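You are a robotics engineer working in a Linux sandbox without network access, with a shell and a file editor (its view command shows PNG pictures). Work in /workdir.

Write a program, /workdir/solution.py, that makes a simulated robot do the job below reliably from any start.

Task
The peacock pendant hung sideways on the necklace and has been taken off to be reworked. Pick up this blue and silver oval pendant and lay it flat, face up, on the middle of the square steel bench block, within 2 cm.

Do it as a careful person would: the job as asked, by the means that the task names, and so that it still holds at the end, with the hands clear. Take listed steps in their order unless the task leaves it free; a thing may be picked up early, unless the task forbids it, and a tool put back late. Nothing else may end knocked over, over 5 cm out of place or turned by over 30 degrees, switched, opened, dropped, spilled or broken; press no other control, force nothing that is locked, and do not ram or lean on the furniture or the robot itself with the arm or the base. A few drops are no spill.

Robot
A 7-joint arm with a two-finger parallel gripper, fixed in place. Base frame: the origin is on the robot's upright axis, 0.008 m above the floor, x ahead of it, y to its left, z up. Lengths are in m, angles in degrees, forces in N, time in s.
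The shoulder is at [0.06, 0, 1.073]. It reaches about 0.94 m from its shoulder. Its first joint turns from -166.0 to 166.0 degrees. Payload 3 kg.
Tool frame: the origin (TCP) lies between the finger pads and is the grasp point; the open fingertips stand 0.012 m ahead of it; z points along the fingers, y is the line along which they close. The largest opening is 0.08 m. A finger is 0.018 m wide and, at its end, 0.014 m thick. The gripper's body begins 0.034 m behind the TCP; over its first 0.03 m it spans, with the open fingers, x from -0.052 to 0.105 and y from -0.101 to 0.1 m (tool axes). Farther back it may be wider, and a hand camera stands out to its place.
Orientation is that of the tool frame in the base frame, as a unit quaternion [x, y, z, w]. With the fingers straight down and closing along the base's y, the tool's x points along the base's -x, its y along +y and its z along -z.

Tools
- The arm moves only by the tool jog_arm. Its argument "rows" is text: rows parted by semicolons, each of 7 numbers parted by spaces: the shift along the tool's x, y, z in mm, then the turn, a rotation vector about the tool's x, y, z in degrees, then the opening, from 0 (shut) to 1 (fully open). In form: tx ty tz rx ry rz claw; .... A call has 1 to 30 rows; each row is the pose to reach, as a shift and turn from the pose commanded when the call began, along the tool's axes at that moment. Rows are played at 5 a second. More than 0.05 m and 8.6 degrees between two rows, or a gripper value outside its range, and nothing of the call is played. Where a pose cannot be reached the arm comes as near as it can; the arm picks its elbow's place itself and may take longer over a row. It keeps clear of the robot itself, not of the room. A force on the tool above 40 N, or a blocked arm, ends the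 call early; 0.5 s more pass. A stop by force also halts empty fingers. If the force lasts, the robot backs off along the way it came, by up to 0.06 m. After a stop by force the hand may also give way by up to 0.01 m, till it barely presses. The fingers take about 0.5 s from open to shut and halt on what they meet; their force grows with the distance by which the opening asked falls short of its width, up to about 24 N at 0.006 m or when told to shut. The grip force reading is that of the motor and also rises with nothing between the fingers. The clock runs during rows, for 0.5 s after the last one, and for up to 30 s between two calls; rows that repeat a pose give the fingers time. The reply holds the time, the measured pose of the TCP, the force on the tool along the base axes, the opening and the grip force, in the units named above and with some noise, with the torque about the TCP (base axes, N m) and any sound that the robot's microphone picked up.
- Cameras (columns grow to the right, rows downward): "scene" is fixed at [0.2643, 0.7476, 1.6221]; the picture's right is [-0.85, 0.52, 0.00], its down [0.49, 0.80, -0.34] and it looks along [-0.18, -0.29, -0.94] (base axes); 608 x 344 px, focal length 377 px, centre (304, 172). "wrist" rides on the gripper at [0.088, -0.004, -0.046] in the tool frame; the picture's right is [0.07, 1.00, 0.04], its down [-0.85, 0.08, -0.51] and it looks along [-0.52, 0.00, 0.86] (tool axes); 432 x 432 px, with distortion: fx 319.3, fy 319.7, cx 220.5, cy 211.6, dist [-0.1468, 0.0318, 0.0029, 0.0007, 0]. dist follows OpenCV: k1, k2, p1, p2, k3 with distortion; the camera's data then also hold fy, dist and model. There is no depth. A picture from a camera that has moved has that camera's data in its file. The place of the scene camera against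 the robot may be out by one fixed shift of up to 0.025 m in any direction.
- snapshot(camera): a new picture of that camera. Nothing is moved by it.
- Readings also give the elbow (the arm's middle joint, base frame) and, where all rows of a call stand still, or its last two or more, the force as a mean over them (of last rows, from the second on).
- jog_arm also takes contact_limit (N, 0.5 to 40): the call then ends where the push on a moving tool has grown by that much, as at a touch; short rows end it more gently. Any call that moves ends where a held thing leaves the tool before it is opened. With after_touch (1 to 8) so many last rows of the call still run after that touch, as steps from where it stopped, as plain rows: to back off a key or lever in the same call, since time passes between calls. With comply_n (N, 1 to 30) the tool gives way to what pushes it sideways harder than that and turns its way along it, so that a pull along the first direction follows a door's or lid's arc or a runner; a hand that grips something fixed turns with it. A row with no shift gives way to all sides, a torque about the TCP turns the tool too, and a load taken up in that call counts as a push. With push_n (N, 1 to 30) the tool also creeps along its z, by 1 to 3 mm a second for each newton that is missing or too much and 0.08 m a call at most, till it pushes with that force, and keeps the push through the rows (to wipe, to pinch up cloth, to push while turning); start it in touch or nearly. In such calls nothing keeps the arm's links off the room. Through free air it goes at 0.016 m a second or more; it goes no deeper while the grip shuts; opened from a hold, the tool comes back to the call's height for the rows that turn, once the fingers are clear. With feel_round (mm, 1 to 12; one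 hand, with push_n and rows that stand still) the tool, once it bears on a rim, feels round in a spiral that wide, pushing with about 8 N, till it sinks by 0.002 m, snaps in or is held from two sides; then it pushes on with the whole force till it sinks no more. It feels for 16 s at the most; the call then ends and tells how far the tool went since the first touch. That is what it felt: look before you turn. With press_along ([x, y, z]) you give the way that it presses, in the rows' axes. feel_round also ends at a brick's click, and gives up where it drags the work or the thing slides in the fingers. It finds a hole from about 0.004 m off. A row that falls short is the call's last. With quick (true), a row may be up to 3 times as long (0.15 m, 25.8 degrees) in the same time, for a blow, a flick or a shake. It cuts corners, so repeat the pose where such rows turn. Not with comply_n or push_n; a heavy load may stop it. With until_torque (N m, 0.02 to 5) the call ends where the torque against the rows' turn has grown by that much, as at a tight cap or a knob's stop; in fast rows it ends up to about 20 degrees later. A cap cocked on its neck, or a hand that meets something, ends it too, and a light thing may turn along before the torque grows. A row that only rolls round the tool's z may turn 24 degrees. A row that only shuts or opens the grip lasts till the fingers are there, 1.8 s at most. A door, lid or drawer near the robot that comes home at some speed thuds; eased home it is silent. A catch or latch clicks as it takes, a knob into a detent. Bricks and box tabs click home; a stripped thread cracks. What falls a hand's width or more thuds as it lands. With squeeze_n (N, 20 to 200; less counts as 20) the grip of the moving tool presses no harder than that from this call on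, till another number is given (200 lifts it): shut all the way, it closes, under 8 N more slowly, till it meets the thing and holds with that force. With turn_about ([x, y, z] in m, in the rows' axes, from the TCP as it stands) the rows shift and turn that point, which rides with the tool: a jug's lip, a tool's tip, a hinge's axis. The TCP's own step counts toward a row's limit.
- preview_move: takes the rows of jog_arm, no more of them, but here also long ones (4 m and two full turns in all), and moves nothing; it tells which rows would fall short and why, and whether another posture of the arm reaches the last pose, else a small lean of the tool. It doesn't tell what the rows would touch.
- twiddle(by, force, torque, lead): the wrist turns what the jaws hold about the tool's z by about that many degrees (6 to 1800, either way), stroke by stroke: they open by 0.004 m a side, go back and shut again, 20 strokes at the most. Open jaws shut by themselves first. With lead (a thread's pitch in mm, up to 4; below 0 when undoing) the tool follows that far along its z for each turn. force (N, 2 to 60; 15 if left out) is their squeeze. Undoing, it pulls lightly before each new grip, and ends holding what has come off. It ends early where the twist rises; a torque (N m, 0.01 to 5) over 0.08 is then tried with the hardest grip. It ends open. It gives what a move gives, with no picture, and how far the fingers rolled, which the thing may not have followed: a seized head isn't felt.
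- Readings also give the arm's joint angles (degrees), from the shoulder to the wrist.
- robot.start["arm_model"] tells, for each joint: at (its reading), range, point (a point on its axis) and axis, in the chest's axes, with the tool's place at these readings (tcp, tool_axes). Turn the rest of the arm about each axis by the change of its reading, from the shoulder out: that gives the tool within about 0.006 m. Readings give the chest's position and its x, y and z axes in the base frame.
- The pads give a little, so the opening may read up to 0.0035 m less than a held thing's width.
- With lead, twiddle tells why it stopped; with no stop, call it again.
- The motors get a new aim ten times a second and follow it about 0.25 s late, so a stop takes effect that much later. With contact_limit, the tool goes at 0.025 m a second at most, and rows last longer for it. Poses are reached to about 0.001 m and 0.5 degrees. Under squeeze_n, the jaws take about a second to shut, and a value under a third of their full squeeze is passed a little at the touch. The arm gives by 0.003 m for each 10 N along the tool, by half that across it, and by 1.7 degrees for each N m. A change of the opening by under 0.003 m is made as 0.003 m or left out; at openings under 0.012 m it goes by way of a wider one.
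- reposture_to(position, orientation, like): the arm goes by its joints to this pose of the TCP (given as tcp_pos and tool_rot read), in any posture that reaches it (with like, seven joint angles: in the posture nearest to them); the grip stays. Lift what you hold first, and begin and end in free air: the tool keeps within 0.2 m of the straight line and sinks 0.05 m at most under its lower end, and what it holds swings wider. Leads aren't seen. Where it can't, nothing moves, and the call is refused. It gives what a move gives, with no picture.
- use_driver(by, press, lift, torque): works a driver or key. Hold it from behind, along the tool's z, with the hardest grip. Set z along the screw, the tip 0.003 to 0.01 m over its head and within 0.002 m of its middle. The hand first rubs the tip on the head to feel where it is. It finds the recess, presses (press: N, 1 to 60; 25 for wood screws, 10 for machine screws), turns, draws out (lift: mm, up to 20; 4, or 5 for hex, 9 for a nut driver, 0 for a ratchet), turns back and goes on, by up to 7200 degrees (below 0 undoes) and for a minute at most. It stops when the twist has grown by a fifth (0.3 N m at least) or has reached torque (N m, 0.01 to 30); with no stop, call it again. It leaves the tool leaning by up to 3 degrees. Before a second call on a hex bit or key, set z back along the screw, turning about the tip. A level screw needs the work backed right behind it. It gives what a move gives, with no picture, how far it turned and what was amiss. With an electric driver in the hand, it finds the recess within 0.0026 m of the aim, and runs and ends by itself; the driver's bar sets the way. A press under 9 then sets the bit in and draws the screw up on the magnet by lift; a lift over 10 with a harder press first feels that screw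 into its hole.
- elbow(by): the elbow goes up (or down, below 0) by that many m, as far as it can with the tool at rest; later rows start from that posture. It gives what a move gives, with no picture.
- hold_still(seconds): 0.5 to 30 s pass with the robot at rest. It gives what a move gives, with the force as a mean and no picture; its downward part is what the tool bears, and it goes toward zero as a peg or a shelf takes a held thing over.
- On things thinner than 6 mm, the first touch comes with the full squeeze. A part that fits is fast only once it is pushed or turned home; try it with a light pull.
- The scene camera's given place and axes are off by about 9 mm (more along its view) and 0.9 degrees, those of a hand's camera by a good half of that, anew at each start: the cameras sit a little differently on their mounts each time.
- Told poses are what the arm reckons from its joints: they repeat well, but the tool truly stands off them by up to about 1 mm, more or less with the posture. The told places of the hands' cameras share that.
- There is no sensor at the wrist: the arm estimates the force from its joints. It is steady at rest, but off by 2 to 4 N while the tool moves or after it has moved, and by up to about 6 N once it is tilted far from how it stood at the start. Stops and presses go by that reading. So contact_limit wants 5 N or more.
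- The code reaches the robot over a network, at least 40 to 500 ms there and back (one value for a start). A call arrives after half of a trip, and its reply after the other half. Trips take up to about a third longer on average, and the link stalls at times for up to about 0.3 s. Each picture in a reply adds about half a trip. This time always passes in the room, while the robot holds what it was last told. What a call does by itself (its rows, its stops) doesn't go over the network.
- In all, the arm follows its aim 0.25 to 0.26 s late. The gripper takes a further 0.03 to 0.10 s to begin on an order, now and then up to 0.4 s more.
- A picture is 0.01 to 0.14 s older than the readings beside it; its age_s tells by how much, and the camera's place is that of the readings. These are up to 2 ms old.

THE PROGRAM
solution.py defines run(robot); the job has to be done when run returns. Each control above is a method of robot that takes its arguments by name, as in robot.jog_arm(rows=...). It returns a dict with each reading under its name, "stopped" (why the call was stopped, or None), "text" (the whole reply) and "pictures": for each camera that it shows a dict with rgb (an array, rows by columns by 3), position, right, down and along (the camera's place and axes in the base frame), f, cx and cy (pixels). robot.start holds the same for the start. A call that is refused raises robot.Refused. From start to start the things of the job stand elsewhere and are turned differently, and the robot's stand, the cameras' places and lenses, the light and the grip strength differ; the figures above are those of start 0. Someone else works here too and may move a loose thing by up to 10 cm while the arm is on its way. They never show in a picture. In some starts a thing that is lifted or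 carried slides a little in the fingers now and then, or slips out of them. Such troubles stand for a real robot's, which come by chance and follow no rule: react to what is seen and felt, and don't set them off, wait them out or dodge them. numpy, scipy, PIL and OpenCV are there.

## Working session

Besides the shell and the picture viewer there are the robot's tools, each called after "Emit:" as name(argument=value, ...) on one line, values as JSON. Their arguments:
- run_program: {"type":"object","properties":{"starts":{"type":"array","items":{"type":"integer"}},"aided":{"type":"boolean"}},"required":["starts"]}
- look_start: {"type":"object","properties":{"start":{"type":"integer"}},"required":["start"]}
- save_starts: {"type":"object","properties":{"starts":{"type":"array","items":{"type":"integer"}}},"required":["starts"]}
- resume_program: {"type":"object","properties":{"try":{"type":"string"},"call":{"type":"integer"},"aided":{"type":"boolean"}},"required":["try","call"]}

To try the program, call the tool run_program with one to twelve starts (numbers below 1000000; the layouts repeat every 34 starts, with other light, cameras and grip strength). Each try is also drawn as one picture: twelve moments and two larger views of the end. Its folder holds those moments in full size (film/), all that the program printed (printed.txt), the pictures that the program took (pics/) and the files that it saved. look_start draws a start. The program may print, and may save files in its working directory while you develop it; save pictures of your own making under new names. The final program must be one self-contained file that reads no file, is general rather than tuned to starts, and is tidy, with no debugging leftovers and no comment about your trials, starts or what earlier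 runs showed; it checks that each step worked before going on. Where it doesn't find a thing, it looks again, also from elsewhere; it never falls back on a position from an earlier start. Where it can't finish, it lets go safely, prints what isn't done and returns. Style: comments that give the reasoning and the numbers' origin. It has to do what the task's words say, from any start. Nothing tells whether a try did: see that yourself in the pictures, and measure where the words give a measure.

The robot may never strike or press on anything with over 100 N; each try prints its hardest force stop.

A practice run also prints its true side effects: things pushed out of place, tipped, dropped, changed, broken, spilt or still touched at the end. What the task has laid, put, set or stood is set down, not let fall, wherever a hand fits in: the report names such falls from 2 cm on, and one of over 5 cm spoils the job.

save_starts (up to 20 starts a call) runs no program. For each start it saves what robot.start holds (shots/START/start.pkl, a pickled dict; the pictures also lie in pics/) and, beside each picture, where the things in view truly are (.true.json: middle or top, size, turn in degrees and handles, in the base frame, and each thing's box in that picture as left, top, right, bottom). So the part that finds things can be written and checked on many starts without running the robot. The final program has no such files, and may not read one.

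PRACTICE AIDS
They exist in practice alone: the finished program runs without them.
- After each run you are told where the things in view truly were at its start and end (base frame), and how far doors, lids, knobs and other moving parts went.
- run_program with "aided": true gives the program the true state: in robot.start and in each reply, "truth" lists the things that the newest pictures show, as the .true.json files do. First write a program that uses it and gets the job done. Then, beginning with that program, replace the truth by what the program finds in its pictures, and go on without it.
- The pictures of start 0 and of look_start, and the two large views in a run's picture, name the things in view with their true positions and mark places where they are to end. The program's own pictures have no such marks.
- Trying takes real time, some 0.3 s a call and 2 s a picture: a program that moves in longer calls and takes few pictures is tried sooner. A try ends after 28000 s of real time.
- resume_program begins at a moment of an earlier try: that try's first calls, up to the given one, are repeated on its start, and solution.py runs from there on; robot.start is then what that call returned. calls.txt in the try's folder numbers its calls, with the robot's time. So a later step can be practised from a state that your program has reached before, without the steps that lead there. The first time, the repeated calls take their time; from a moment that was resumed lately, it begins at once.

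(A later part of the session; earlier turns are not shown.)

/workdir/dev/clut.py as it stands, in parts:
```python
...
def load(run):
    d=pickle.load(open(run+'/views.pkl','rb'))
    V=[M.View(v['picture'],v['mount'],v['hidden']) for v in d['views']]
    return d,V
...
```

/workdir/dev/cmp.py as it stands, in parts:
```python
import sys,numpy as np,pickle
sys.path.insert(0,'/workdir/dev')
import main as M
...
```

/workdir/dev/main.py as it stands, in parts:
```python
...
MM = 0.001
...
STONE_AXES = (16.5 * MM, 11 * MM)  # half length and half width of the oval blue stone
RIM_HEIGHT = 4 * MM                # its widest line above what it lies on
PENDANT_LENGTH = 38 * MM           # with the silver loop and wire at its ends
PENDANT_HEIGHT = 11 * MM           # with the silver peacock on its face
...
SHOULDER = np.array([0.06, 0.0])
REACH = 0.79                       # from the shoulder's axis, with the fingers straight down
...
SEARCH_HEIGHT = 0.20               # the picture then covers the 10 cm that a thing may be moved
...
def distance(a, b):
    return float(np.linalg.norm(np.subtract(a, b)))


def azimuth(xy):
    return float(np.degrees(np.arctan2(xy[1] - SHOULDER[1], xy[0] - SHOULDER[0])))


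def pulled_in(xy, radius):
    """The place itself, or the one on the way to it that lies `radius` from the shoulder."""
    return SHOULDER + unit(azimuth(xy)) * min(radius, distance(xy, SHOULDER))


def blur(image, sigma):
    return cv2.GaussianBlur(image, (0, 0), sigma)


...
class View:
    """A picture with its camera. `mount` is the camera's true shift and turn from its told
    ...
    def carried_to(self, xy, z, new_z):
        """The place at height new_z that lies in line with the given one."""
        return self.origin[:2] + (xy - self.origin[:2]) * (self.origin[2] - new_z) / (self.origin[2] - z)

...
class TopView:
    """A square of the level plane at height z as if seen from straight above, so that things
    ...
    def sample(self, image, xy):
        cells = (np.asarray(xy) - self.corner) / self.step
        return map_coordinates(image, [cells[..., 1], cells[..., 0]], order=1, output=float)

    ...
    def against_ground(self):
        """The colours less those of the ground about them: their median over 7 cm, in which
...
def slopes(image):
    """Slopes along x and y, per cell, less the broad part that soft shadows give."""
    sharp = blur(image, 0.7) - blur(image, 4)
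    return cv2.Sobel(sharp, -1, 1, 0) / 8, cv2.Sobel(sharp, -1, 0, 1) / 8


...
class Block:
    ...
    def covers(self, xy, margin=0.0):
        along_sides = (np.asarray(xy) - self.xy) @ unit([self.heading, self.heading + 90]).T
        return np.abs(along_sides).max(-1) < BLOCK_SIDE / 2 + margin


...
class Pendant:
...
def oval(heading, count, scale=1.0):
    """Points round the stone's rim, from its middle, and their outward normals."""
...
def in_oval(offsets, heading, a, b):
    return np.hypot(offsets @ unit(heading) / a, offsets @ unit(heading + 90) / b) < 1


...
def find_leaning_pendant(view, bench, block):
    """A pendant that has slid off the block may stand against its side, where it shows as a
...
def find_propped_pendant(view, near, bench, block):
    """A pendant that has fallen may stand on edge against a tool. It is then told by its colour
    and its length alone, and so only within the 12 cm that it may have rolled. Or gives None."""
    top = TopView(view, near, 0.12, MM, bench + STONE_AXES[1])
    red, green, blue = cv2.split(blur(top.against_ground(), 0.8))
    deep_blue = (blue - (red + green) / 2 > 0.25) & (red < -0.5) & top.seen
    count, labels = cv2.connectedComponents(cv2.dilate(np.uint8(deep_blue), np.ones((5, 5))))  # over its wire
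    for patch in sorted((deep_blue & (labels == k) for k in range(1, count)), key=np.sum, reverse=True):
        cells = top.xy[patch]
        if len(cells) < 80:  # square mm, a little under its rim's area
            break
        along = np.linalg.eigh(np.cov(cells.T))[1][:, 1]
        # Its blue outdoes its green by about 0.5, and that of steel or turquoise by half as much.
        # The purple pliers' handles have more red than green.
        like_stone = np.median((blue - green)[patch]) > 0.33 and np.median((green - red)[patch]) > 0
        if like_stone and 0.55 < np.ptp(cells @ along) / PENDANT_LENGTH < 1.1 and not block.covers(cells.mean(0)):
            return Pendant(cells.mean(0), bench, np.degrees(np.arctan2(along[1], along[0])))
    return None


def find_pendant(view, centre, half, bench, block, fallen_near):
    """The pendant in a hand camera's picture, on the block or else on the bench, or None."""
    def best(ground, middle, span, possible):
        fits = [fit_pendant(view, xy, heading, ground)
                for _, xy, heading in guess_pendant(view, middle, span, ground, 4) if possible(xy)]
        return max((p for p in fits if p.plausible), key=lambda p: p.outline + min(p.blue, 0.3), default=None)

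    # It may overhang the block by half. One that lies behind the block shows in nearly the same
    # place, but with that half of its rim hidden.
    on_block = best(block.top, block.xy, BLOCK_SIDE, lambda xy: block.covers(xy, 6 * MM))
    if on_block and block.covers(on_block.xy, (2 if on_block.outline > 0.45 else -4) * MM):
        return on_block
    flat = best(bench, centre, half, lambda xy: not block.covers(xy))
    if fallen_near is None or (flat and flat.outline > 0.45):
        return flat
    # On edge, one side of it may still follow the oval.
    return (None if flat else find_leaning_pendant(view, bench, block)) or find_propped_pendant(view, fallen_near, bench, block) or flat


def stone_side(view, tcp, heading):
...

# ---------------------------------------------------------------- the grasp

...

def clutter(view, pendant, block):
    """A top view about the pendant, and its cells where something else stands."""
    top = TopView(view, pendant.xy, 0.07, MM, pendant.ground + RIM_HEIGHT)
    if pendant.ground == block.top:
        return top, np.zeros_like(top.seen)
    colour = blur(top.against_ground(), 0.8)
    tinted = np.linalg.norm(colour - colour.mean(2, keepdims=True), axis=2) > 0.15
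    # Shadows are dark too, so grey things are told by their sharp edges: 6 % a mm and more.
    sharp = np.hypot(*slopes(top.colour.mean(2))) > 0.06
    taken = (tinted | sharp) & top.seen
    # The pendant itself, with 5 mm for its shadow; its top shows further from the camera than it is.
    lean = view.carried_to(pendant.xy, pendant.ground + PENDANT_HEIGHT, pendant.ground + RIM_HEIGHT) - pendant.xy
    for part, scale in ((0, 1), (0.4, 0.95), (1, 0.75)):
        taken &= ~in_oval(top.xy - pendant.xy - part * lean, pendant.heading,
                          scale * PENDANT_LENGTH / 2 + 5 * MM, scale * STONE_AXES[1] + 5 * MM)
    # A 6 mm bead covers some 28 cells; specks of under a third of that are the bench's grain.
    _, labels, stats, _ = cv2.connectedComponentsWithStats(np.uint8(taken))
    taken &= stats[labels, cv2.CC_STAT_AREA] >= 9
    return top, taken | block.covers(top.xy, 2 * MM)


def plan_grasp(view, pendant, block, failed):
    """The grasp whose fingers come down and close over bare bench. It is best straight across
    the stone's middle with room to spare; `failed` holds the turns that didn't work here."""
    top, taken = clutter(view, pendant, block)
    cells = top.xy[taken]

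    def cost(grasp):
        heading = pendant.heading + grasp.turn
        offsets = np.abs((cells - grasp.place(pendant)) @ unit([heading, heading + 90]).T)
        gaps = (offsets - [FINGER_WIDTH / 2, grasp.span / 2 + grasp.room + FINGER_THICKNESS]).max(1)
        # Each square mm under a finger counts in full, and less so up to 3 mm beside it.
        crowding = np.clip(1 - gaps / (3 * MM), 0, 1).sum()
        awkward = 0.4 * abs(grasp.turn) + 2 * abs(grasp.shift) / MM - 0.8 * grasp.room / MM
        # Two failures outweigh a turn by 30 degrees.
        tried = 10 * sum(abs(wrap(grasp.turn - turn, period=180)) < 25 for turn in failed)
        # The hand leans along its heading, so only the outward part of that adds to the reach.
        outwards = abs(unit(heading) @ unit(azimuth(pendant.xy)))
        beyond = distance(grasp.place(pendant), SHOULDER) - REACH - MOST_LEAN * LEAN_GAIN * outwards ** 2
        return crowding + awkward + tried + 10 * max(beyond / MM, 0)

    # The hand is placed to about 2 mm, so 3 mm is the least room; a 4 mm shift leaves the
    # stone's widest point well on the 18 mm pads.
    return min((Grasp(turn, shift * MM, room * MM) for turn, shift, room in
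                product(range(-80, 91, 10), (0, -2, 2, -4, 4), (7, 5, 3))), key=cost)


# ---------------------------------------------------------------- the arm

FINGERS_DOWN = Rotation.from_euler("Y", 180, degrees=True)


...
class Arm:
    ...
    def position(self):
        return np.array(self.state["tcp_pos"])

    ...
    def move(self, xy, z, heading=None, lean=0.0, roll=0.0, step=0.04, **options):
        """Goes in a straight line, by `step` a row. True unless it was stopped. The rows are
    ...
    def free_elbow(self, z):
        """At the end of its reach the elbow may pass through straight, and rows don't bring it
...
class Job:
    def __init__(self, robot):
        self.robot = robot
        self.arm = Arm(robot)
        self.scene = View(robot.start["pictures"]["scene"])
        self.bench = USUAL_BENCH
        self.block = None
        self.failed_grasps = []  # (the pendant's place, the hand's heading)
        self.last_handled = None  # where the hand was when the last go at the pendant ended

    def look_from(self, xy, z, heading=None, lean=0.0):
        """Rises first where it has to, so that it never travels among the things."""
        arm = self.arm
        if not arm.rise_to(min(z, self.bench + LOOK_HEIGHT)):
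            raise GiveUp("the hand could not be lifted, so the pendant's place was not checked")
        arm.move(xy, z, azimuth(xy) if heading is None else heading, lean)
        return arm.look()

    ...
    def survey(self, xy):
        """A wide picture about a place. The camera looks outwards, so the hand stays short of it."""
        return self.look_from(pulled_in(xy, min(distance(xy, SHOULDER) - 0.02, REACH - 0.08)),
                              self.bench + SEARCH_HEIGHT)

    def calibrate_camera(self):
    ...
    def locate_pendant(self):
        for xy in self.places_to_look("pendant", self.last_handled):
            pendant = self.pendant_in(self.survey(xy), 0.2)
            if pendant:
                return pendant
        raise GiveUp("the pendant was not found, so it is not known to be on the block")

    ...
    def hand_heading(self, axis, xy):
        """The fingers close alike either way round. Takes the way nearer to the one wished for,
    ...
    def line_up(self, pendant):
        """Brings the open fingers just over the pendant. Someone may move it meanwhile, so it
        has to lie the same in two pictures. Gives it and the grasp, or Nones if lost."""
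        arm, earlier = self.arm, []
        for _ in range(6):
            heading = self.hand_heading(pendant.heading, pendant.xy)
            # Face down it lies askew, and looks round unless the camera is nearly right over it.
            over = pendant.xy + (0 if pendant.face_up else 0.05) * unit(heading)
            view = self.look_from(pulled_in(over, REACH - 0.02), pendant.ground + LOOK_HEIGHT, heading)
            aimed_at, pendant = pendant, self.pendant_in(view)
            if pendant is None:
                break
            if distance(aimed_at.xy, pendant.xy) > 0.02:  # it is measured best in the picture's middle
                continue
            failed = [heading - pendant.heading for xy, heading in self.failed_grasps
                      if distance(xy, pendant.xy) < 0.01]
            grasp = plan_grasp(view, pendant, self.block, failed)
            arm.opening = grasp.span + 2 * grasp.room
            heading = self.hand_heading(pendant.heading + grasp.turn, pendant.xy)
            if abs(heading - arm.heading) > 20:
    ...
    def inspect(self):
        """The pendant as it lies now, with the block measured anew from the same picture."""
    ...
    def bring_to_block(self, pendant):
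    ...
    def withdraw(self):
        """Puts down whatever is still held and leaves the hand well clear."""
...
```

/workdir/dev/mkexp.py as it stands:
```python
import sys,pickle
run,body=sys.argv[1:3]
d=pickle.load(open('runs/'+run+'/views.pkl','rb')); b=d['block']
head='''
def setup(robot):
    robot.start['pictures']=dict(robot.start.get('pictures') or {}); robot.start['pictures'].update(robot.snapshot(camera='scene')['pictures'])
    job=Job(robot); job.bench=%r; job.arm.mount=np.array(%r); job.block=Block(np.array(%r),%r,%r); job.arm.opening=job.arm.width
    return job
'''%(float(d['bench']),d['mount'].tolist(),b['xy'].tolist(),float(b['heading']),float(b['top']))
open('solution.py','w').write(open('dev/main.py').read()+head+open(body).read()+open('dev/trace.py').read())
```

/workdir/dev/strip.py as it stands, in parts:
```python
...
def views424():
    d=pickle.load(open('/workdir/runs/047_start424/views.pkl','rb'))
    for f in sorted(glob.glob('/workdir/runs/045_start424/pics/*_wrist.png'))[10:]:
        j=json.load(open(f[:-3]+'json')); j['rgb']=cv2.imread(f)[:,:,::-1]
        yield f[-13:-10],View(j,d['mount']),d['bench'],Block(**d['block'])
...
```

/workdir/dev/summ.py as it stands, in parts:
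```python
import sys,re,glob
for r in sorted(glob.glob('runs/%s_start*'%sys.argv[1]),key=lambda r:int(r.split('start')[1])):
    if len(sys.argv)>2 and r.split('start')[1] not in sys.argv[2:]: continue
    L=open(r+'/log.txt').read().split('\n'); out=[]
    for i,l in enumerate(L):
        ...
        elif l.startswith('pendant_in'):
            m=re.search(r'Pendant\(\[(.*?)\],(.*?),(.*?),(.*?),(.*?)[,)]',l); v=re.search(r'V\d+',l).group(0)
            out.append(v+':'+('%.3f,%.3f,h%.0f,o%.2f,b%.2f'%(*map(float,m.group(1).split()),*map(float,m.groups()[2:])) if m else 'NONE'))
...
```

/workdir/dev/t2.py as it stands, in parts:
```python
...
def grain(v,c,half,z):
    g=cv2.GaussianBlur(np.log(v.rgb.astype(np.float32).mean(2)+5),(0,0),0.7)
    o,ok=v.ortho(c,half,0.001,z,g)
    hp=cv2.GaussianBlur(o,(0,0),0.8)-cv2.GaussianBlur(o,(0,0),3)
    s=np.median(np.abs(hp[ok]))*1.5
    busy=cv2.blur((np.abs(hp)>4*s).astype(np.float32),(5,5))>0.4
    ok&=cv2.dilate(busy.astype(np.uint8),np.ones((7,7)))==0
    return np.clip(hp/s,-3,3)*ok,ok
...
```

View /tmp/c.png

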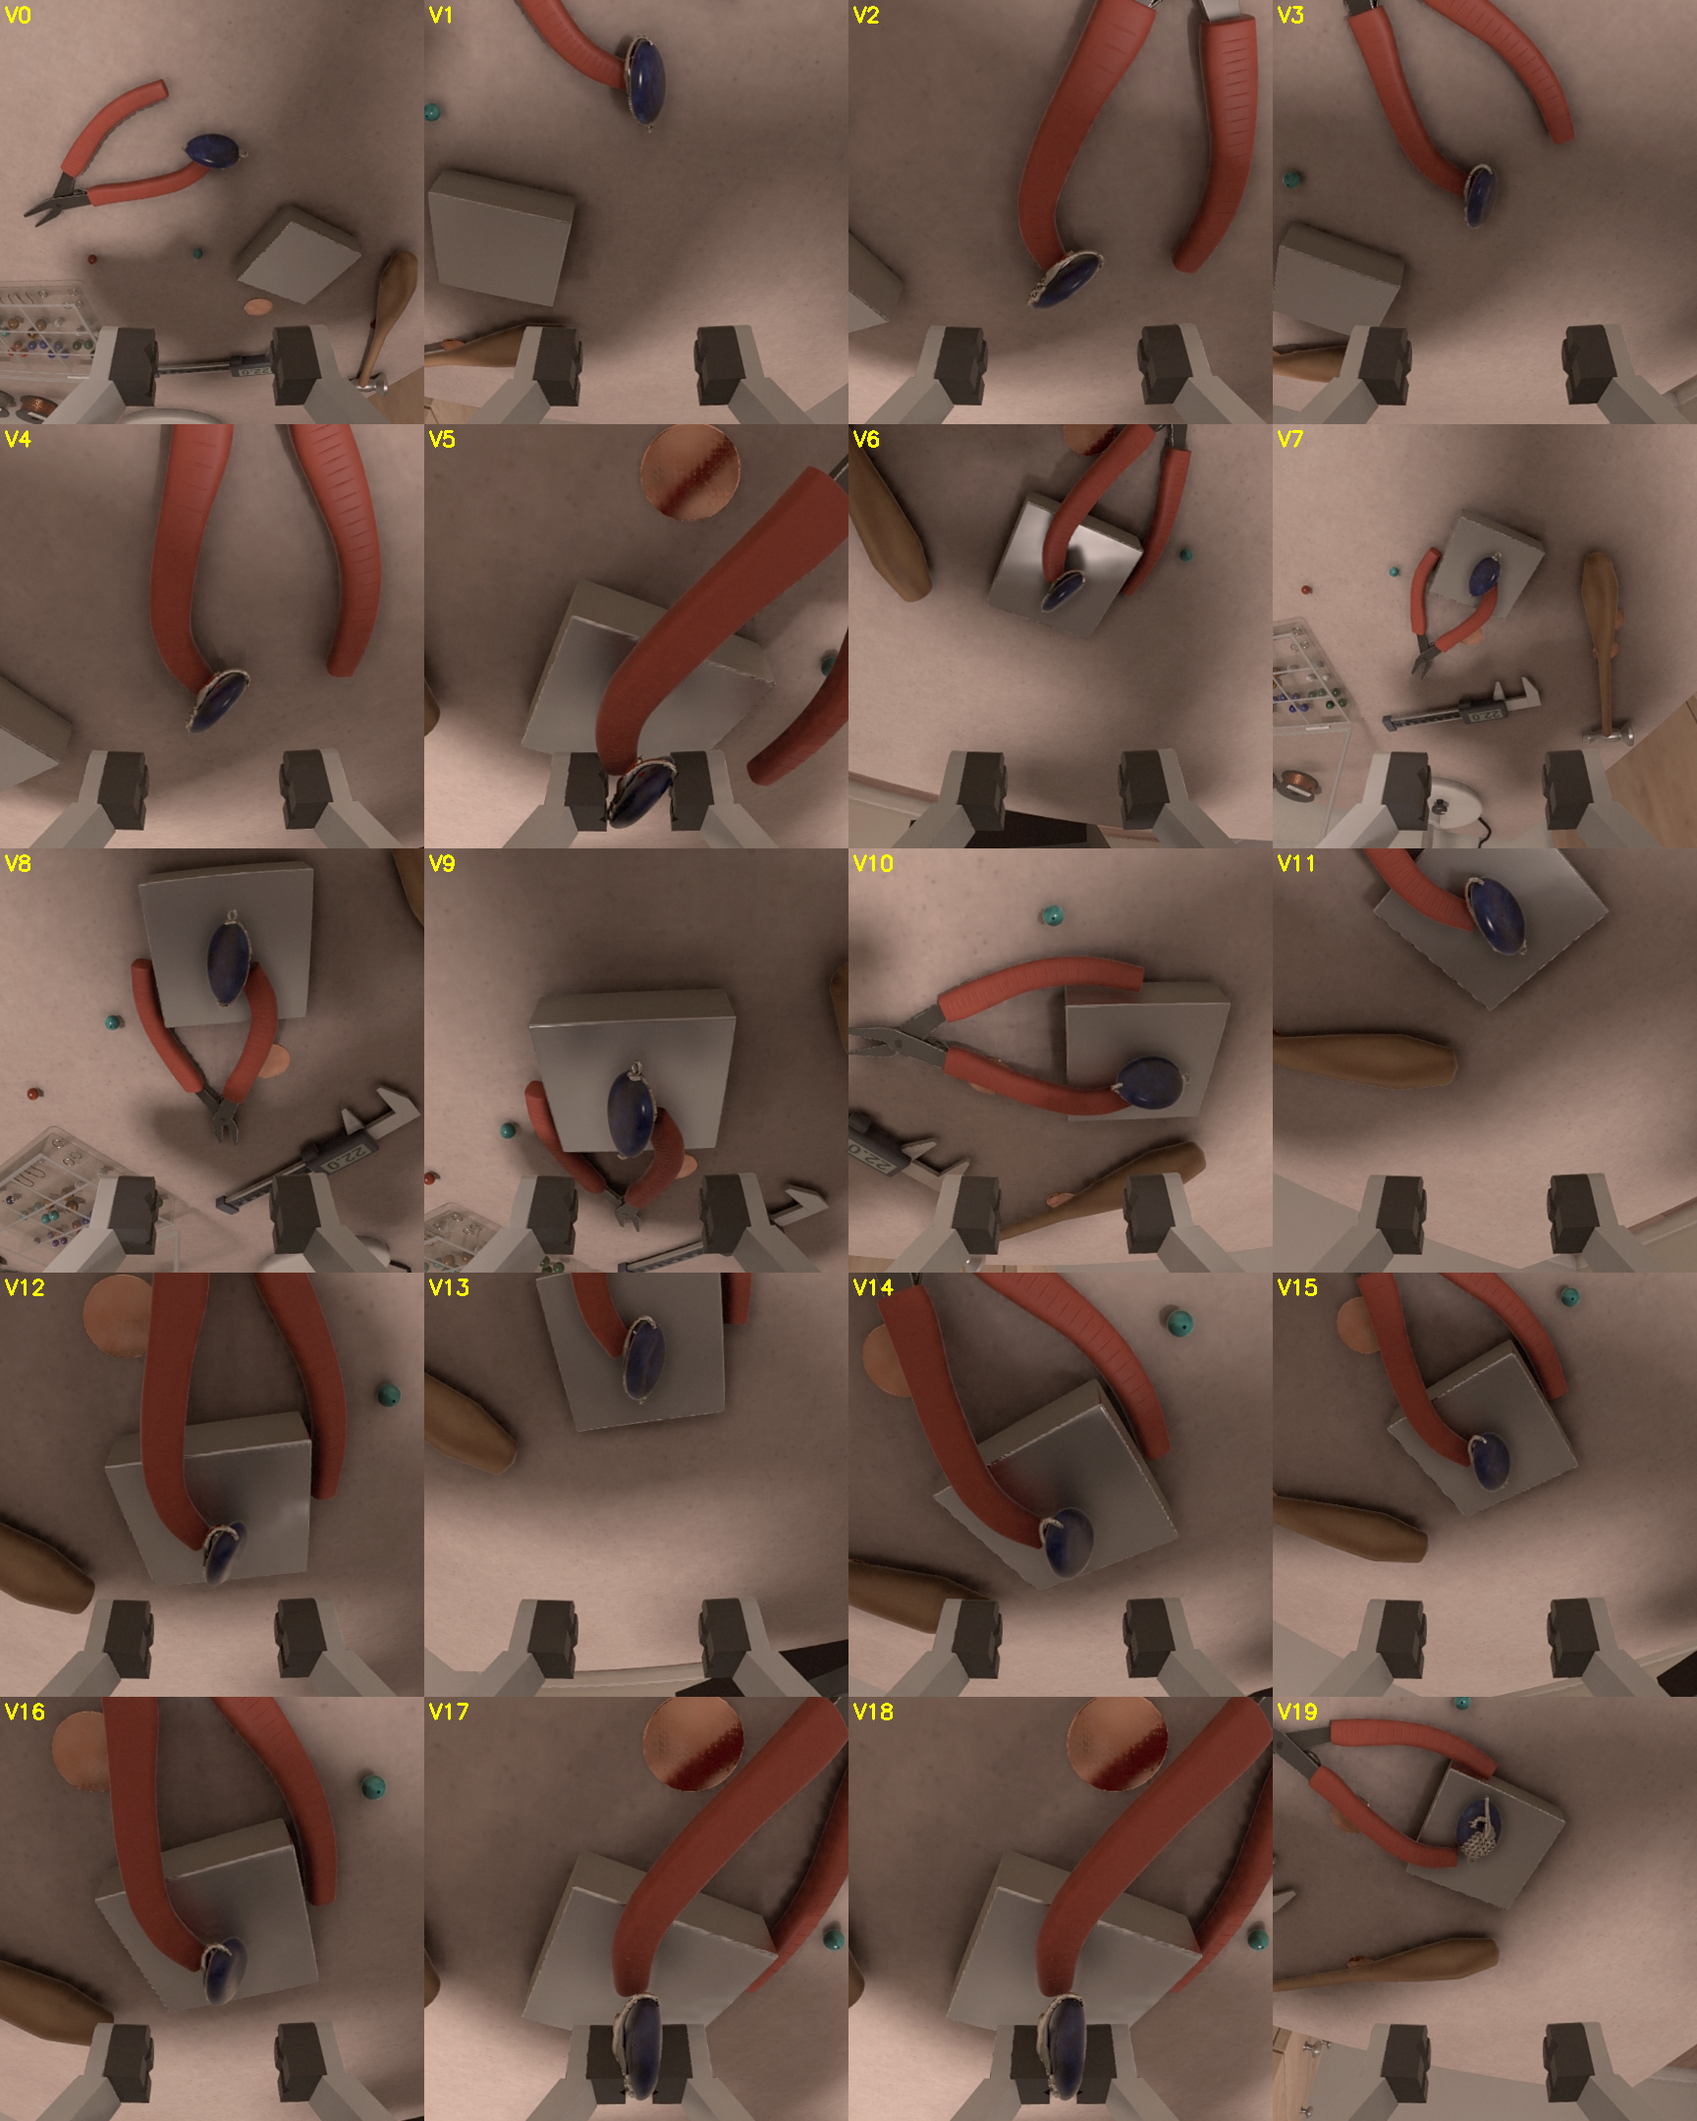

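```bash
cd /workdir && python - <<'E'
s=open('dev/main.py').read()
def rep(a,b):
    global s
    assert s.count(a)==1,(s.count(a),a); s=s.replace(a,b)
rep('''    flat = best(bench, centre, half, lambda xy: not block.covers(xy))
    if fallen_near is None or (flat and flat.outline > 0.45):
        return flat
    # On edge, one side of it may still follow the oval.
    return (None if flat else find_leaning_pendant(view, bench, block)) or find_propped_pendant(view, fallen_near, bench, block) or flat
''','''    flat = best(bench, centre, half, lambda xy: not block.covers(xy))
    # On edge, one side of it may still follow the oval, with more blue in it than its face has.
    if flat and not flat.outline < 0.45 < flat.blue:
        return flat
    propped = None if fallen_near is None else find_propped_pendant(view, fallen_near, bench, block)
    return find_leaning_pendant(view, bench, block) or propped or flat
''')
rep('''        if like_stone and 0.55 < np.ptp(cells @ along) / PENDANT_LENGTH < 1.1 and not block.covers(cells.mean(0)):
            return Pendant(cells.mean(0), bench, np.degrees(np.arctan2(along[1], along[0])))
''','''        if like_stone and 0.55 < np.ptp(cells @ along) / PENDANT_LENGTH < 1.1 and not block.covers(xy):
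            return Pendant(xy, bench, np.degrees(np.arctan2(along[1], along[0])))
''')
rep("        along = np.linalg.eigh(np.cov(cells.T))[1][:, 1]\n","        xy, along = cells.mean(0), np.linalg.eigh(np.cov(cells.T))[1][:, 1]\n")
a=s.index("def clutter(view, pendant, block):"); b=s.index("def plan_grasp(")
s=s[:a]+'''def not_bench(top):
    """The cells of a top view that show something other than the bench, lit or in shadow."""
    colour = blur(top.against_ground(), 0.8)
    tinted = np.linalg.norm(colour - colour.mean(2, keepdims=True), axis=2) > 0.15
    # Shadows are dark too, so grey things are told by their sharp edges: 6 % a mm and more.
    sharp = np.hypot(*slopes(top.colour.mean(2))) > 0.06
    return (tinted | sharp) & top.seen


def without_specks(cells):
    """A 6 mm bead covers some 28 cells; specks of under a third of that are the bench's grain."""
    _, labels, stats, _ = cv2.connectedComponentsWithStats(np.uint8(cells))
    return cells & (stats[labels, cv2.CC_STAT_AREA] >= 9)


def clutter(view, pendant, block):
    """The places about the pendant where something else stands, and how much each one counts."""
    if pendant.ground == block.top:
        return np.zeros((0, 2)), np.zeros(0)
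    top = TopView(view, pendant.xy, 0.07, MM, pendant.ground + RIM_HEIGHT)
    taken = not_bench(top)
    # The pendant itself, with 5 mm for its shadow; its top shows further from the camera than it is.
    lean = view.carried_to(pendant.xy, pendant.ground + PENDANT_HEIGHT, pendant.ground + RIM_HEIGHT) - pendant.xy
    for part, scale in ((0, 1), (0.4, 0.95), (1, 0.75)):
        taken &= ~in_oval(top.xy - pendant.xy - part * lean, pendant.heading,
                          scale * PENDANT_LENGTH / 2 + 5 * MM, scale * STONE_AXES[1] + 5 * MM)
    # What is a third redder than the bench is neither pendant nor shadow, however close it lies. It
    # counts fivefold: a handle that is pinched by a few square mm would be carried off too.
    red, green, _ = cv2.split(blur(top.against_ground(), 0.8))
    weights = np.maximum(without_specks(taken) | block.covers(top.xy, 2 * MM),
                         5 * without_specks((red - green > 0.3) & top.seen))
    return top.xy[weights > 0], weights[weights > 0]


'''+s[b:]
rep('''    top, taken = clutter(view, pendant, block)
    cells = top.xy[taken]
''','''    cells, weights = clutter(view, pendant, block)
''')
rep("crowding = np.clip(1 - gaps / (3 * MM), 0, 1).sum()","crowding = np.clip(1 - gaps / (3 * MM), 0, 1) @ weights")
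rep('''

# ---------------------------------------------------------------- the arm
''','''

def plan_way(views, start, block, bench):
    """The places to go by, the block's middle last, so that the pendant passes over bare bench.
    Should it fall, it then strikes no bead and lodges against no tool."""
    middle = (start + block.xy) / 2
    tops = [TopView(view, middle, 0.25, MM, bench + RIM_HEIGHT) for view in views]
    top = tops[0]
    # From the side, the block and the pendant seem up to 2 cm larger than they are.
    others = ~block.covers(top.xy, 0.02) & (np.linalg.norm(top.xy - start, axis=2) > PENDANT_LENGTH / 2 + 0.02)
    taken = np.any([without_specks(not_bench(t)) for t in tops], 0) & others
    room = cv2.distanceTransform(np.uint8(~taken), cv2.DIST_L2, 3) * MM
    # It bounces about 3 cm. A stretch over a thing counts as ten over bare bench, and an unseen one as two.
    risk = 2 - np.any([t.seen for t in tops], 0) + 9 * np.exp(-(np.minimum(room, 1) / 0.03) ** 2)

    def cost(way):  # a stop on the way has to be worth 2 cm
        return sum(0.02 + distance(a, b) * top.sample(risk, np.linspace(a, b, 40)).mean()
                   for a, b in zip([start, *way], way))

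    corners = middle + np.array(list(product(np.linspace(-0.1, 0.1, 11), repeat=2)))
    return min([[block.xy], *([xy, block.xy] for xy in corners if distance(xy, SHOULDER) < REACH)], key=cost)


# ---------------------------------------------------------------- the arm
''')
rep("# ---------------------------------------------------------------- the grasp","# ---------------------------------------------------------------- the grasp and the way")
rep('''        self.last_handled = None  # where the hand was when the last go at the pendant ended
''','''        self.last_handled = None  # where the hand was when the last go at the pendant ended
        self.surveys = []
''')
rep("self.failed_grasps = []  # (","self.failed_grasps = []   # (")
rep('''        return self.look_from(pulled_in(xy, min(distance(xy, SHOULDER) - 0.02, REACH - 0.08)),
                              self.bench + SEARCH_HEIGHT)
''','''        short = pulled_in(xy, min(distance(xy, SHOULDER) - 0.02, REACH - 0.08))
        self.surveys.append(self.look_from(short, self.bench + SEARCH_HEIGHT))
        return self.surveys[-1]
''')
rep('''        for _ in range(6):
            if not arm.holding:
                break
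            if arm.position[2] < z - 4 * MM:
                arm.move(arm.position[:2], z, step=0.01)
                arm.free_elbow(z)
            elif arm.move(self.block.xy, z, self.hand_heading(azimuth(self.block.xy), self.block.xy), step=0.025):
''','''        corners = plan_way(self.surveys, arm.position[:2], self.block, self.bench)
        for _ in range(7):
            if not arm.holding:
                break
            heading = self.hand_heading(azimuth(self.block.xy), self.block.xy)
            if arm.position[2] < z - 4 * MM:
                arm.move(arm.position[:2], z, step=0.01)
                arm.free_elbow(z)
            elif corners:
                arm.move(corners.pop(), z, (arm.heading + heading) / 2, step=0.025)
            elif arm.move(self.block.xy, z, heading, step=0.025):
''')
rep('''    """The places to go by, the block's middle last, so that the pendant passes over bare bench.
    Should it fall, it then strikes no bead and lodges against no tool."""''','''    """The corners, none or one, of a way to the block that leads over bare bench. Should the
    pendant fall, it then strikes no bead and lodges against no tool."""''')
rep('''    def cost(way):  # a stop on the way has to be worth 2 cm
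        return sum(0.02 + distance(a, b) * top.sample(risk, np.linspace(a, b, 40)).mean()
                   for a, b in zip([start, *way], way))

    corners = middle + np.array(list(product(np.linspace(-0.1, 0.1, 11), repeat=2)))
    return min([[block.xy], *([xy, block.xy] for xy in corners if distance(xy, SHOULDER) < REACH)], key=cost)
''','''    def cost(corners):  # a corner has to be worth 2 cm
        return sum(0.02 + distance(a, b) * top.sample(risk, np.linspace(a, b, 40)).mean()
                   for a, b in zip([start, *corners], [*corners, block.xy]))

    places = middle + np.array(list(product(np.linspace(-0.1, 0.1, 11), repeat=2)))
    return min([[], *([xy] for xy in places if distance(xy, SHOULDER) < REACH)], key=cost)
''')
open('dev/main.py','w').write(s)
E
cat > dev/way.py <<'E'
import sys,re,glob,pickle,time,numpy as np,cv2
sys.path.insert(0,'/workdir/dev')
from main import *
out=[]
for r in sum((sorted(glob.glob('runs/%s_start*'%a)) for a in sys.argv[1:]),[]):
    d=pickle.load(open(r+'/views.pkl','rb')); L=open(r+'/log.txt').read(); L=L[:L.find('plan_grasp')]
    bench=d['bench']; block=Block(**d['block'])
    ns=[int(n) for n in re.findall(r'(?:block_in|pendant_in) \(,V(\d+)',L)]
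    views=[View(d['views'][n]['picture'],d['mount'],d['views'][n]['hidden']) for n in ns if d['views'][n]['state']['tcp_pos'][2]>bench+0.18]
    start=np.array(re.findall(r'Pendant\(\[(.*?)\]',L)[-1].split(),float)
    t=time.time(); c=plan_way(views,start,block,bench); print(r,len(views),c,'%.2fs'%(time.time()-t))
    tops=[TopView(v,(start+block.xy)/2,0.25,MM,bench+RIM_HEIGHT) for v in views]
    im=np.zeros(tops[0].colour.shape)
    for t in tops: im[t.seen]=np.exp(t.colour[t.seen])
    im=np.uint8(np.clip(im,0,255))[:,:,::-1].copy()
    im[np.any([without_specks(not_bench(t)) for t in tops],0)]=(255,0,255)
    P=np.int32([(p-tops[0].corner)/MM for p in [start,*c,block.xy]]); cv2.polylines(im,[P],False,(0,255,0),2)
    im=cv2.resize(im[::-1],None,fx=0.64,fy=0.64,interpolation=cv2.INTER_AREA); cv2.putText(im,r.split('start')[1],(5,20),0,0.6,(0,255,255),2); out.append(im)
while len(out)%6: out.append(out[0]*0)
cv2.imwrite('/tmp/c.png',np.vstack([np.hstack(out[i:i+6]) for i in range(0,len(out),6)]))
E
python dev/way.py 047 043 031
```

```text
runs/047_start424 2 [array([0.22902267, 0.58423542])] 0.10s
runs/043_start306 2 [] 0.08s
runs/043_start307 2 [array([0.38750632, 0.45403017])] 0.08s
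runs/043_start308 4 [] 0.14s
runs/043_start309 2 [array([0.29453032, 0.51794074])] 0.08s
runs/043_start310 2 [array([0.37684749, 0.68487318])] 0.08s
runs/043_start312 2 [] 0.09s
runs/043_start313 2 [array([0.40284109, 0.56182271])] 0.07s
runs/043_start315 2 [array([0.20825267, 0.62800208])] 0.08s
runs/043_start317 5 [array([0.36385991, 0.56919755])] 0.18s
runs/043_start318 2 [] 0.08s
runs/043_start319 2 [] 0.08s
runs/043_start320 2 [] 0.08s
runs/031_start107 2 [] 0.08s
runs/031_start109 2 [array([0.40321055, 0.56169319])] 0.07s
runs/031_start112 2 [] 0.07s
runs/031_start117 2 [array([0.33887336, 0.56969286])] 0.07s
runs/031_start209 2 [] 0.08s
runs/031_start23 2 [array([0.35974375, 0.61880303])] 0.07s
runs/031_start24 2 [] 0.08s
runs/031_start29 2 [array([0.41531286, 0.40155227])] 0.08s
runs/031_start30 2 [] 0.08s
runs/031_start31 2 [] 0.08s
runs/031_start32 2 [array([0.33519361, 0.51572189])] 0.07s
runs/031_start8 2 [array([0.27032095, 0.60311489])] 0.08s
```

View /tmp/c.png

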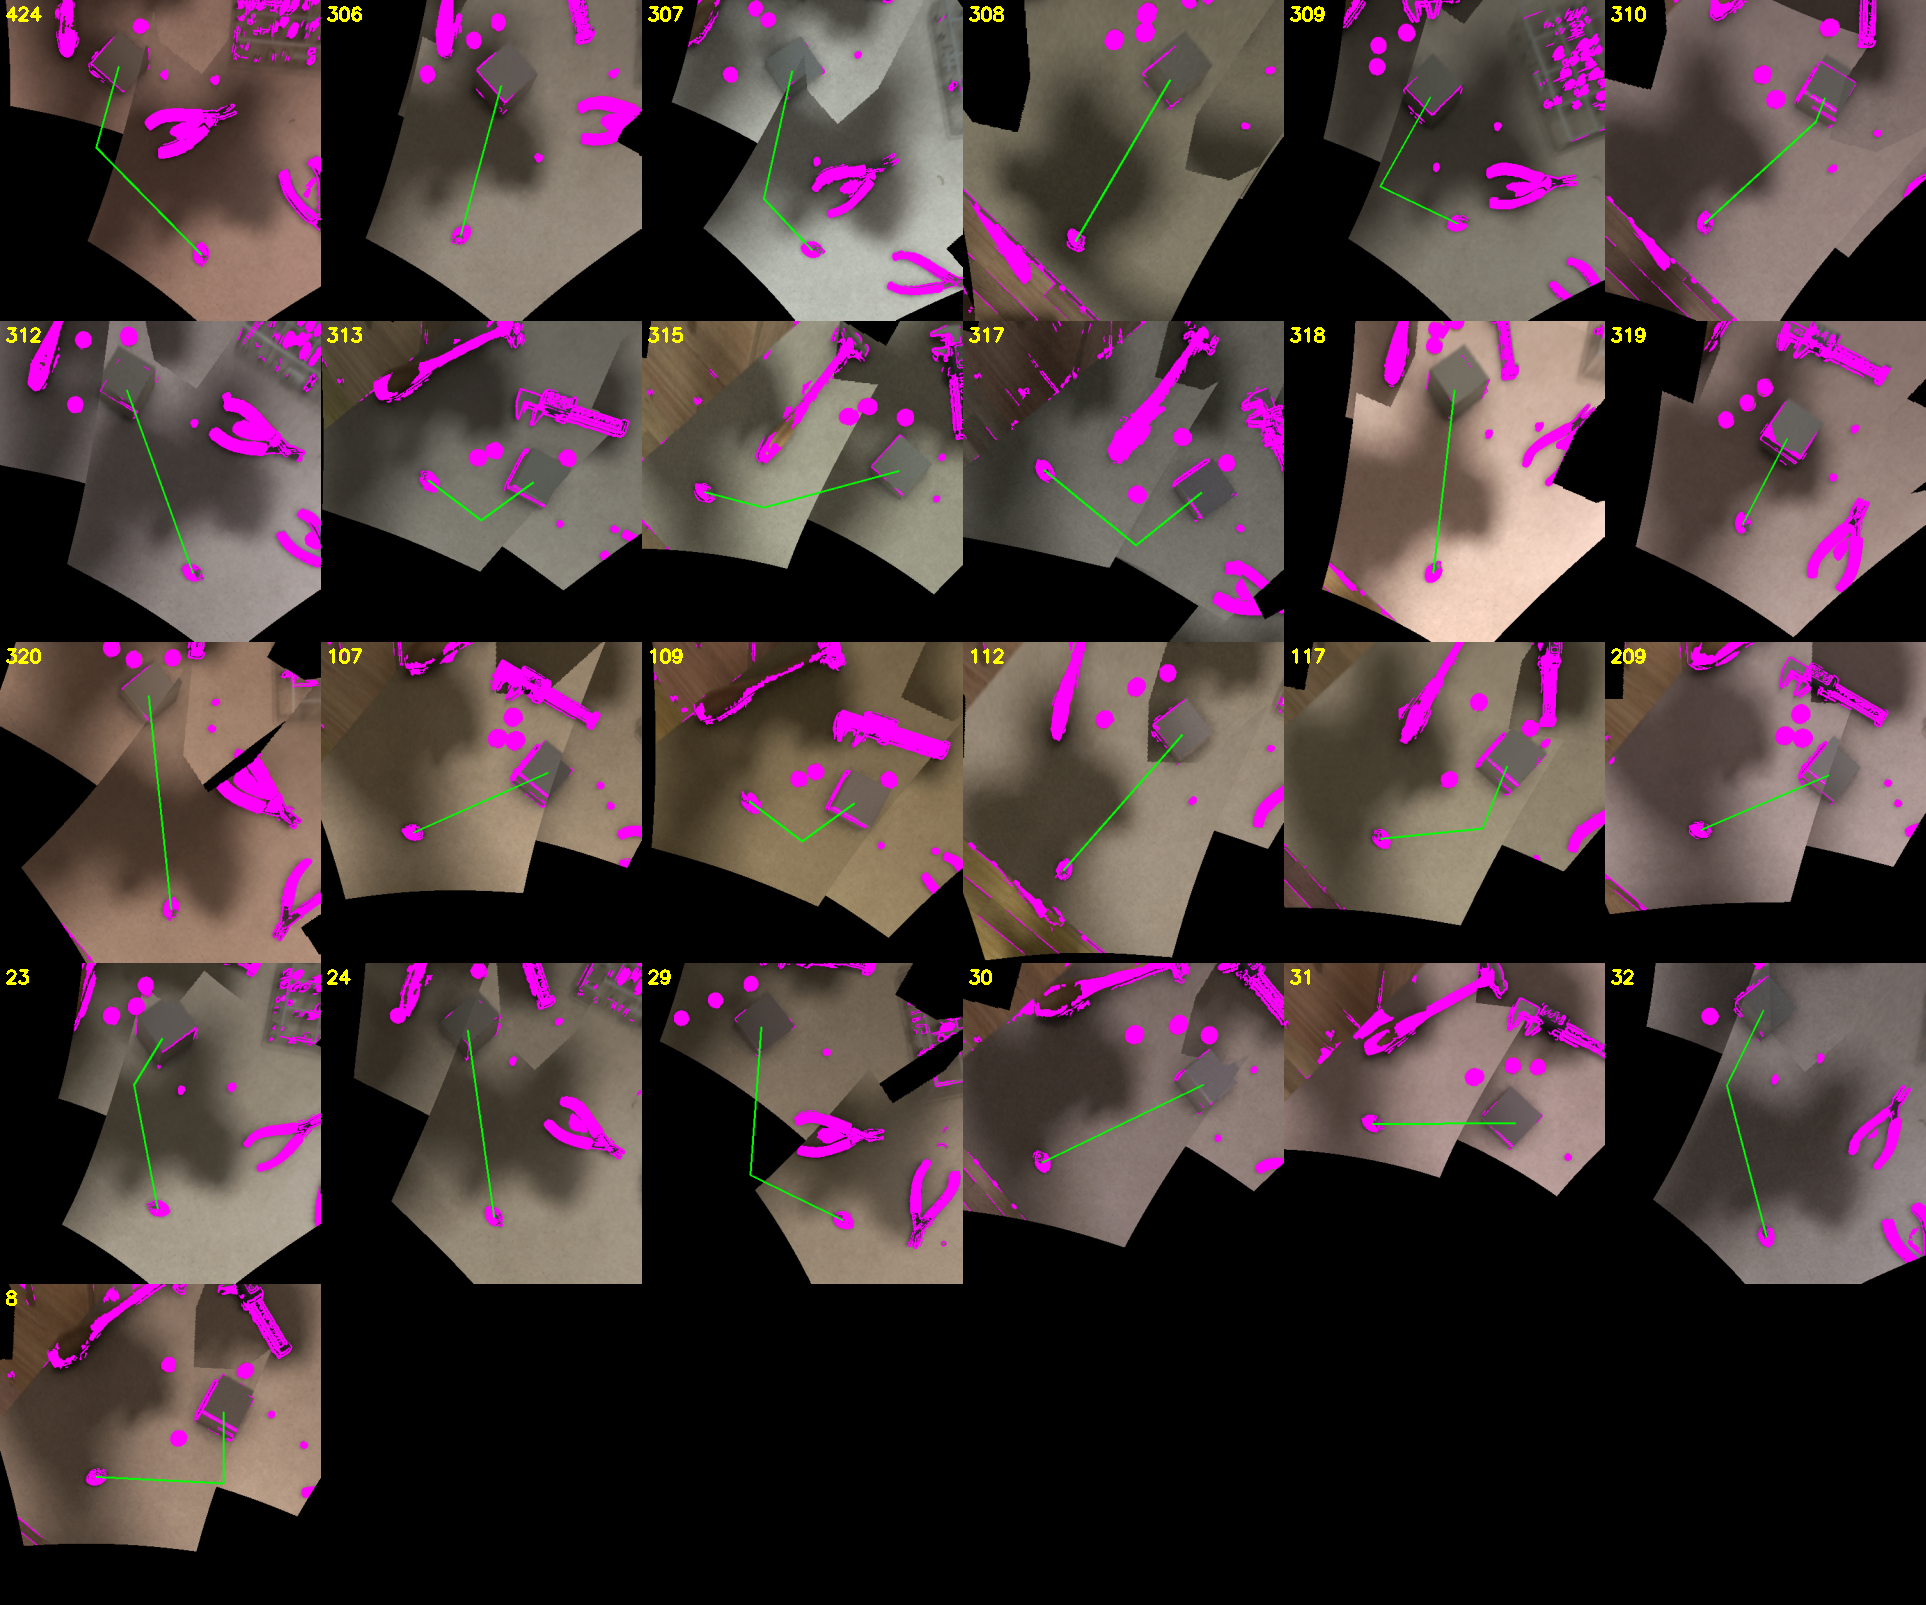

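```bash
cd /workdir && cat > dev/cmpg.py <<'E'
import sys,re,glob,pickle,numpy as np
sys.path.insert(0,'/workdir/dev')
import main as M, main_v7 as O
tot=0
for r in sorted(glob.glob('runs/*/views.pkl')):
    r=r[:-10]; d=pickle.load(open(r+'/views.pkl','rb')); L=open(r+'/log.txt').read().split('\n')
    if not d['block']: continue
    block=M.Block(**{k:d['block'][k] for k in('xy','heading','top')})
    for i,l in enumerate(L):
        m=re.search(r'Block\(\[(.*?)\],(.*?),(.*?)\)',l)
        if m and l.startswith('block_in '): block=M.Block(np.array(m.group(1).split(),float),float(m.group(2)),block.top)
        if l.startswith('plan_grasp') and L[i-1].startswith('pendant_in'):
            n=int(re.search(r'V(\d+)',L[i-1]).group(1)); v=d['views'][n]; m=re.search(r'Pendant\(\[(.*?)\],(.*?)\)',L[i-1]); q=list(map(float,m.group(2).split(',')))
            if q[0]>d['bench']+0.01: continue
            V=M.View(v['picture'],d['mount'],v['hidden']); p=M.Pendant(np.array(m.group(1).split(),float),d['bench'],q[1])
            a,b=O.plan_grasp(V,p,block,[]),M.plan_grasp(V,p,block,[]); tot+=1
            cells,w=M.clutter(V,p,block); near=((np.linalg.norm(cells-p.xy,axis=1)<0.02)&(w>1)).sum()
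            if near or (a.turn,a.shift,a.room)!=(b.turn,b.shift,b.room): print(r[5:],n,'red near',near,(a.turn,a.shift,a.room),(b.turn,b.shift,b.room))
print(tot)
E
python dev/cmpg.py; cat > dev/e23.py <<'E'
def run(robot):
    job=setup(robot); job.last_handled=job.arm.position[:2]; job.survey(job.block.xy); job.survey(job.last_handled)
    try: job.bring_to_block(job.inspect() or job.locate_pendant())
    except GiveUp as e: print('GIVEUP',e)
    job.withdraw()
E
python dev/mkexp.py 047_start424 dev/e23.py
```

```text
036_start27 67 red near 12 (0, 0.0, 0.007) (0, 0.0, 0.007)
039_start13 96 red near 26 (0, 0.0, 0.007) (0, 0.0, 0.007)
039_start15 16 red near 10 (80, -0.004, 0.003) (80, -0.004, 0.003)
039_start15 18 red near 18 (-40, 0.004, 0.003) (-40, 0.004, 0.003)
039_start15 32 red near 87 (10, -0.002, 0.003) (10, 0.0, 0.003)
039_start16 80 red near 66 (-80, 0.004, 0.007) (-80, 0.002, 0.007)
039_start16 82 red near 33 (-80, 0.0, 0.007) (-80, 0.0, 0.007)
048_start424 1 red near 140 (50, 0.0, 0.007) (-80, -0.004, 0.007)
048_start424 3 red near 194 (40, 0.002, 0.005) (90, 0.004, 0.003)
350
```

Emit:
resume_program(try="045_start424", call=26)

```text
start 424: the program ran to its end; ended at 149 s after 64 calls; force stops 0; side effects: none; picture: runs/049_start424/film.png
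truly, at the start (base frame, m): peacock pendant middle [0.394, 0.417, 0.769], turned -180.0 degrees; bench block face top [0.266, 0.711, 0.782], turned -47.0 degrees
truly, at the end (base frame, m): peacock pendant middle [0.266, 0.711, 0.788], turned -19.0 degrees; bench block face top [0.265, 0.711, 0.782], turned -47.0 degrees; steel bench block middle [0.265, 0.711, 0.773], turned -41.0 degrees; flat-nose pliers middle [0.381, 0.609, 0.768], turned 24.0 degrees; flat-nose pliers handle middle [0.36, 0.639, 0.768], turned to -0.0 degrees (shut 17.0, open 0.0); turquoise bead middle [0.335, 0.698, 0.767], turned -22.0 degrees; copper disc middle [0.299, 0.776, 0.764], turned -67.0 degrees; carnelian bead middle [0.415, 0.69, 0.767], turned 4.0 degrees; copper disc middle [0.175, 0.796, 0.764], turned 3.0 degrees; copper disc middle [0.182, 0.831, 0.764], turned -37.0 degrees; howlite bead middle [0.452, 0.766, 0.771], turned -5.0 degrees; howlite bead middle [0.452, 0.784, 0.771], turned 136.0 degrees; caliper slide middle [0.313, 0.873, 0.77], slid to 0.022 (shut 0.0, open 0.1); howlite bead middle [0.482, 0.763, 0.771], turned 89.0 degrees; jasper bead middle [0.452, 0.805, 0.772], turned -5.0 degrees; digital caliper middle [0.341, 0.86, 0.768], turned -1.0 degrees
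truly, parts that move: flat-nose pliers handle turns from 17 (shut) to 0 (open) degrees: -0 at the start, -0 to -0 on the way, -0 at the end; large jump ring end turns from 0 (shut) to 35 (open) degrees: 0 at the start, 0 to 0 on the way, 0 at the end; large jump ring end turns from 0 (shut) to 35 (open) degrees: -0 at the start, -0 to -0 on the way, -0 at the end; large jump ring end turns from 0 (shut) to 35 (open) degrees: 0 at the start, 0 to 0 on the way, 0 at the end; large jump ring end turns from 0 (shut) to 35 (open) degrees: -0 at the start, -0 to -0 on the way, -0 at the end; caliper slide slides from 0 (shut) to 100 (open) mm: 22 at the start, 22 to 22 on the way, 22 at the end; chain-nose pliers handle turns from 17 (shut) to 0 (open) degrees: -0 at the start, -0 to -0 on the way, -0 at the end; large jump ring end turns from 0 (shut) to 35 (open) degrees: 0 at the start, 0 to 0 on the way, 0 at the end
```

```bash
cd /workdir && python dev/summ.py 049; cat > dev/vs.py <<'E'
import pickle,cv2,sys,numpy as np
ims=[]
for a in sys.argv[1:]:
    r,rng=a.split(':'); d=pickle.load(open('runs/%s/views.pkl'%r,'rb'))
    ns=range(*map(int,rng.split('-'))) if '-' in rng else map(int,rng.split(','))
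    for n in ns:
        im=np.uint8(255*(d['views'][n]['picture']['rgb'][:,:,::-1]/255.)**0.7).copy(); cv2.putText(im,r.split('start')[1]+' V%d'%n,(5,26),0,0.9,(0,255,255),2); ims.append(cv2.resize(im,(300,300),interpolation=cv2.INTER_AREA))
while len(ims)%6: ims.append(ims[0]*0)
cv2.imwrite('/tmp/c.png',np.vstack([np.hstack(ims[i:i+6]) for i in range(0,len(ims),6)]))
E
python dev/vs.py 049_start424:2-14
```

```text
424 V2:0.309,0.618,h165,o0.66,b0.96 V3:0.310,0.615,h161,o0.00,b0.00 G(90,0.004,0.003) V4:0.311,0.615,h78,o0.00,b0.00 V5:0.310,0.620,h146,o0.53,b0.90 G(50,0.002,0.007) V6:0.308,0.614,h-174,o0.00,b0.00 V7:0.313,0.612,h-6,o0.49,b0.80 G(-70,0.004,0.003) V8:0.307,0.618,h148,o0.34,b0.86 V9:0.308,0.618,h161,o0.48,b0.63 G(60,0.004,0.007) pick:True w0.0083 carry:T w0.0072 LAY set V13:0.277,0.707,h160,o0.54,b0.35 V14:0.278,0.707,h160,o0.56,b0.39 G(0,0,0.007) pick:True w0.0202 carry:T w0.0202 set V17:0.266,0.710,h71,o0.61,b0.37
```

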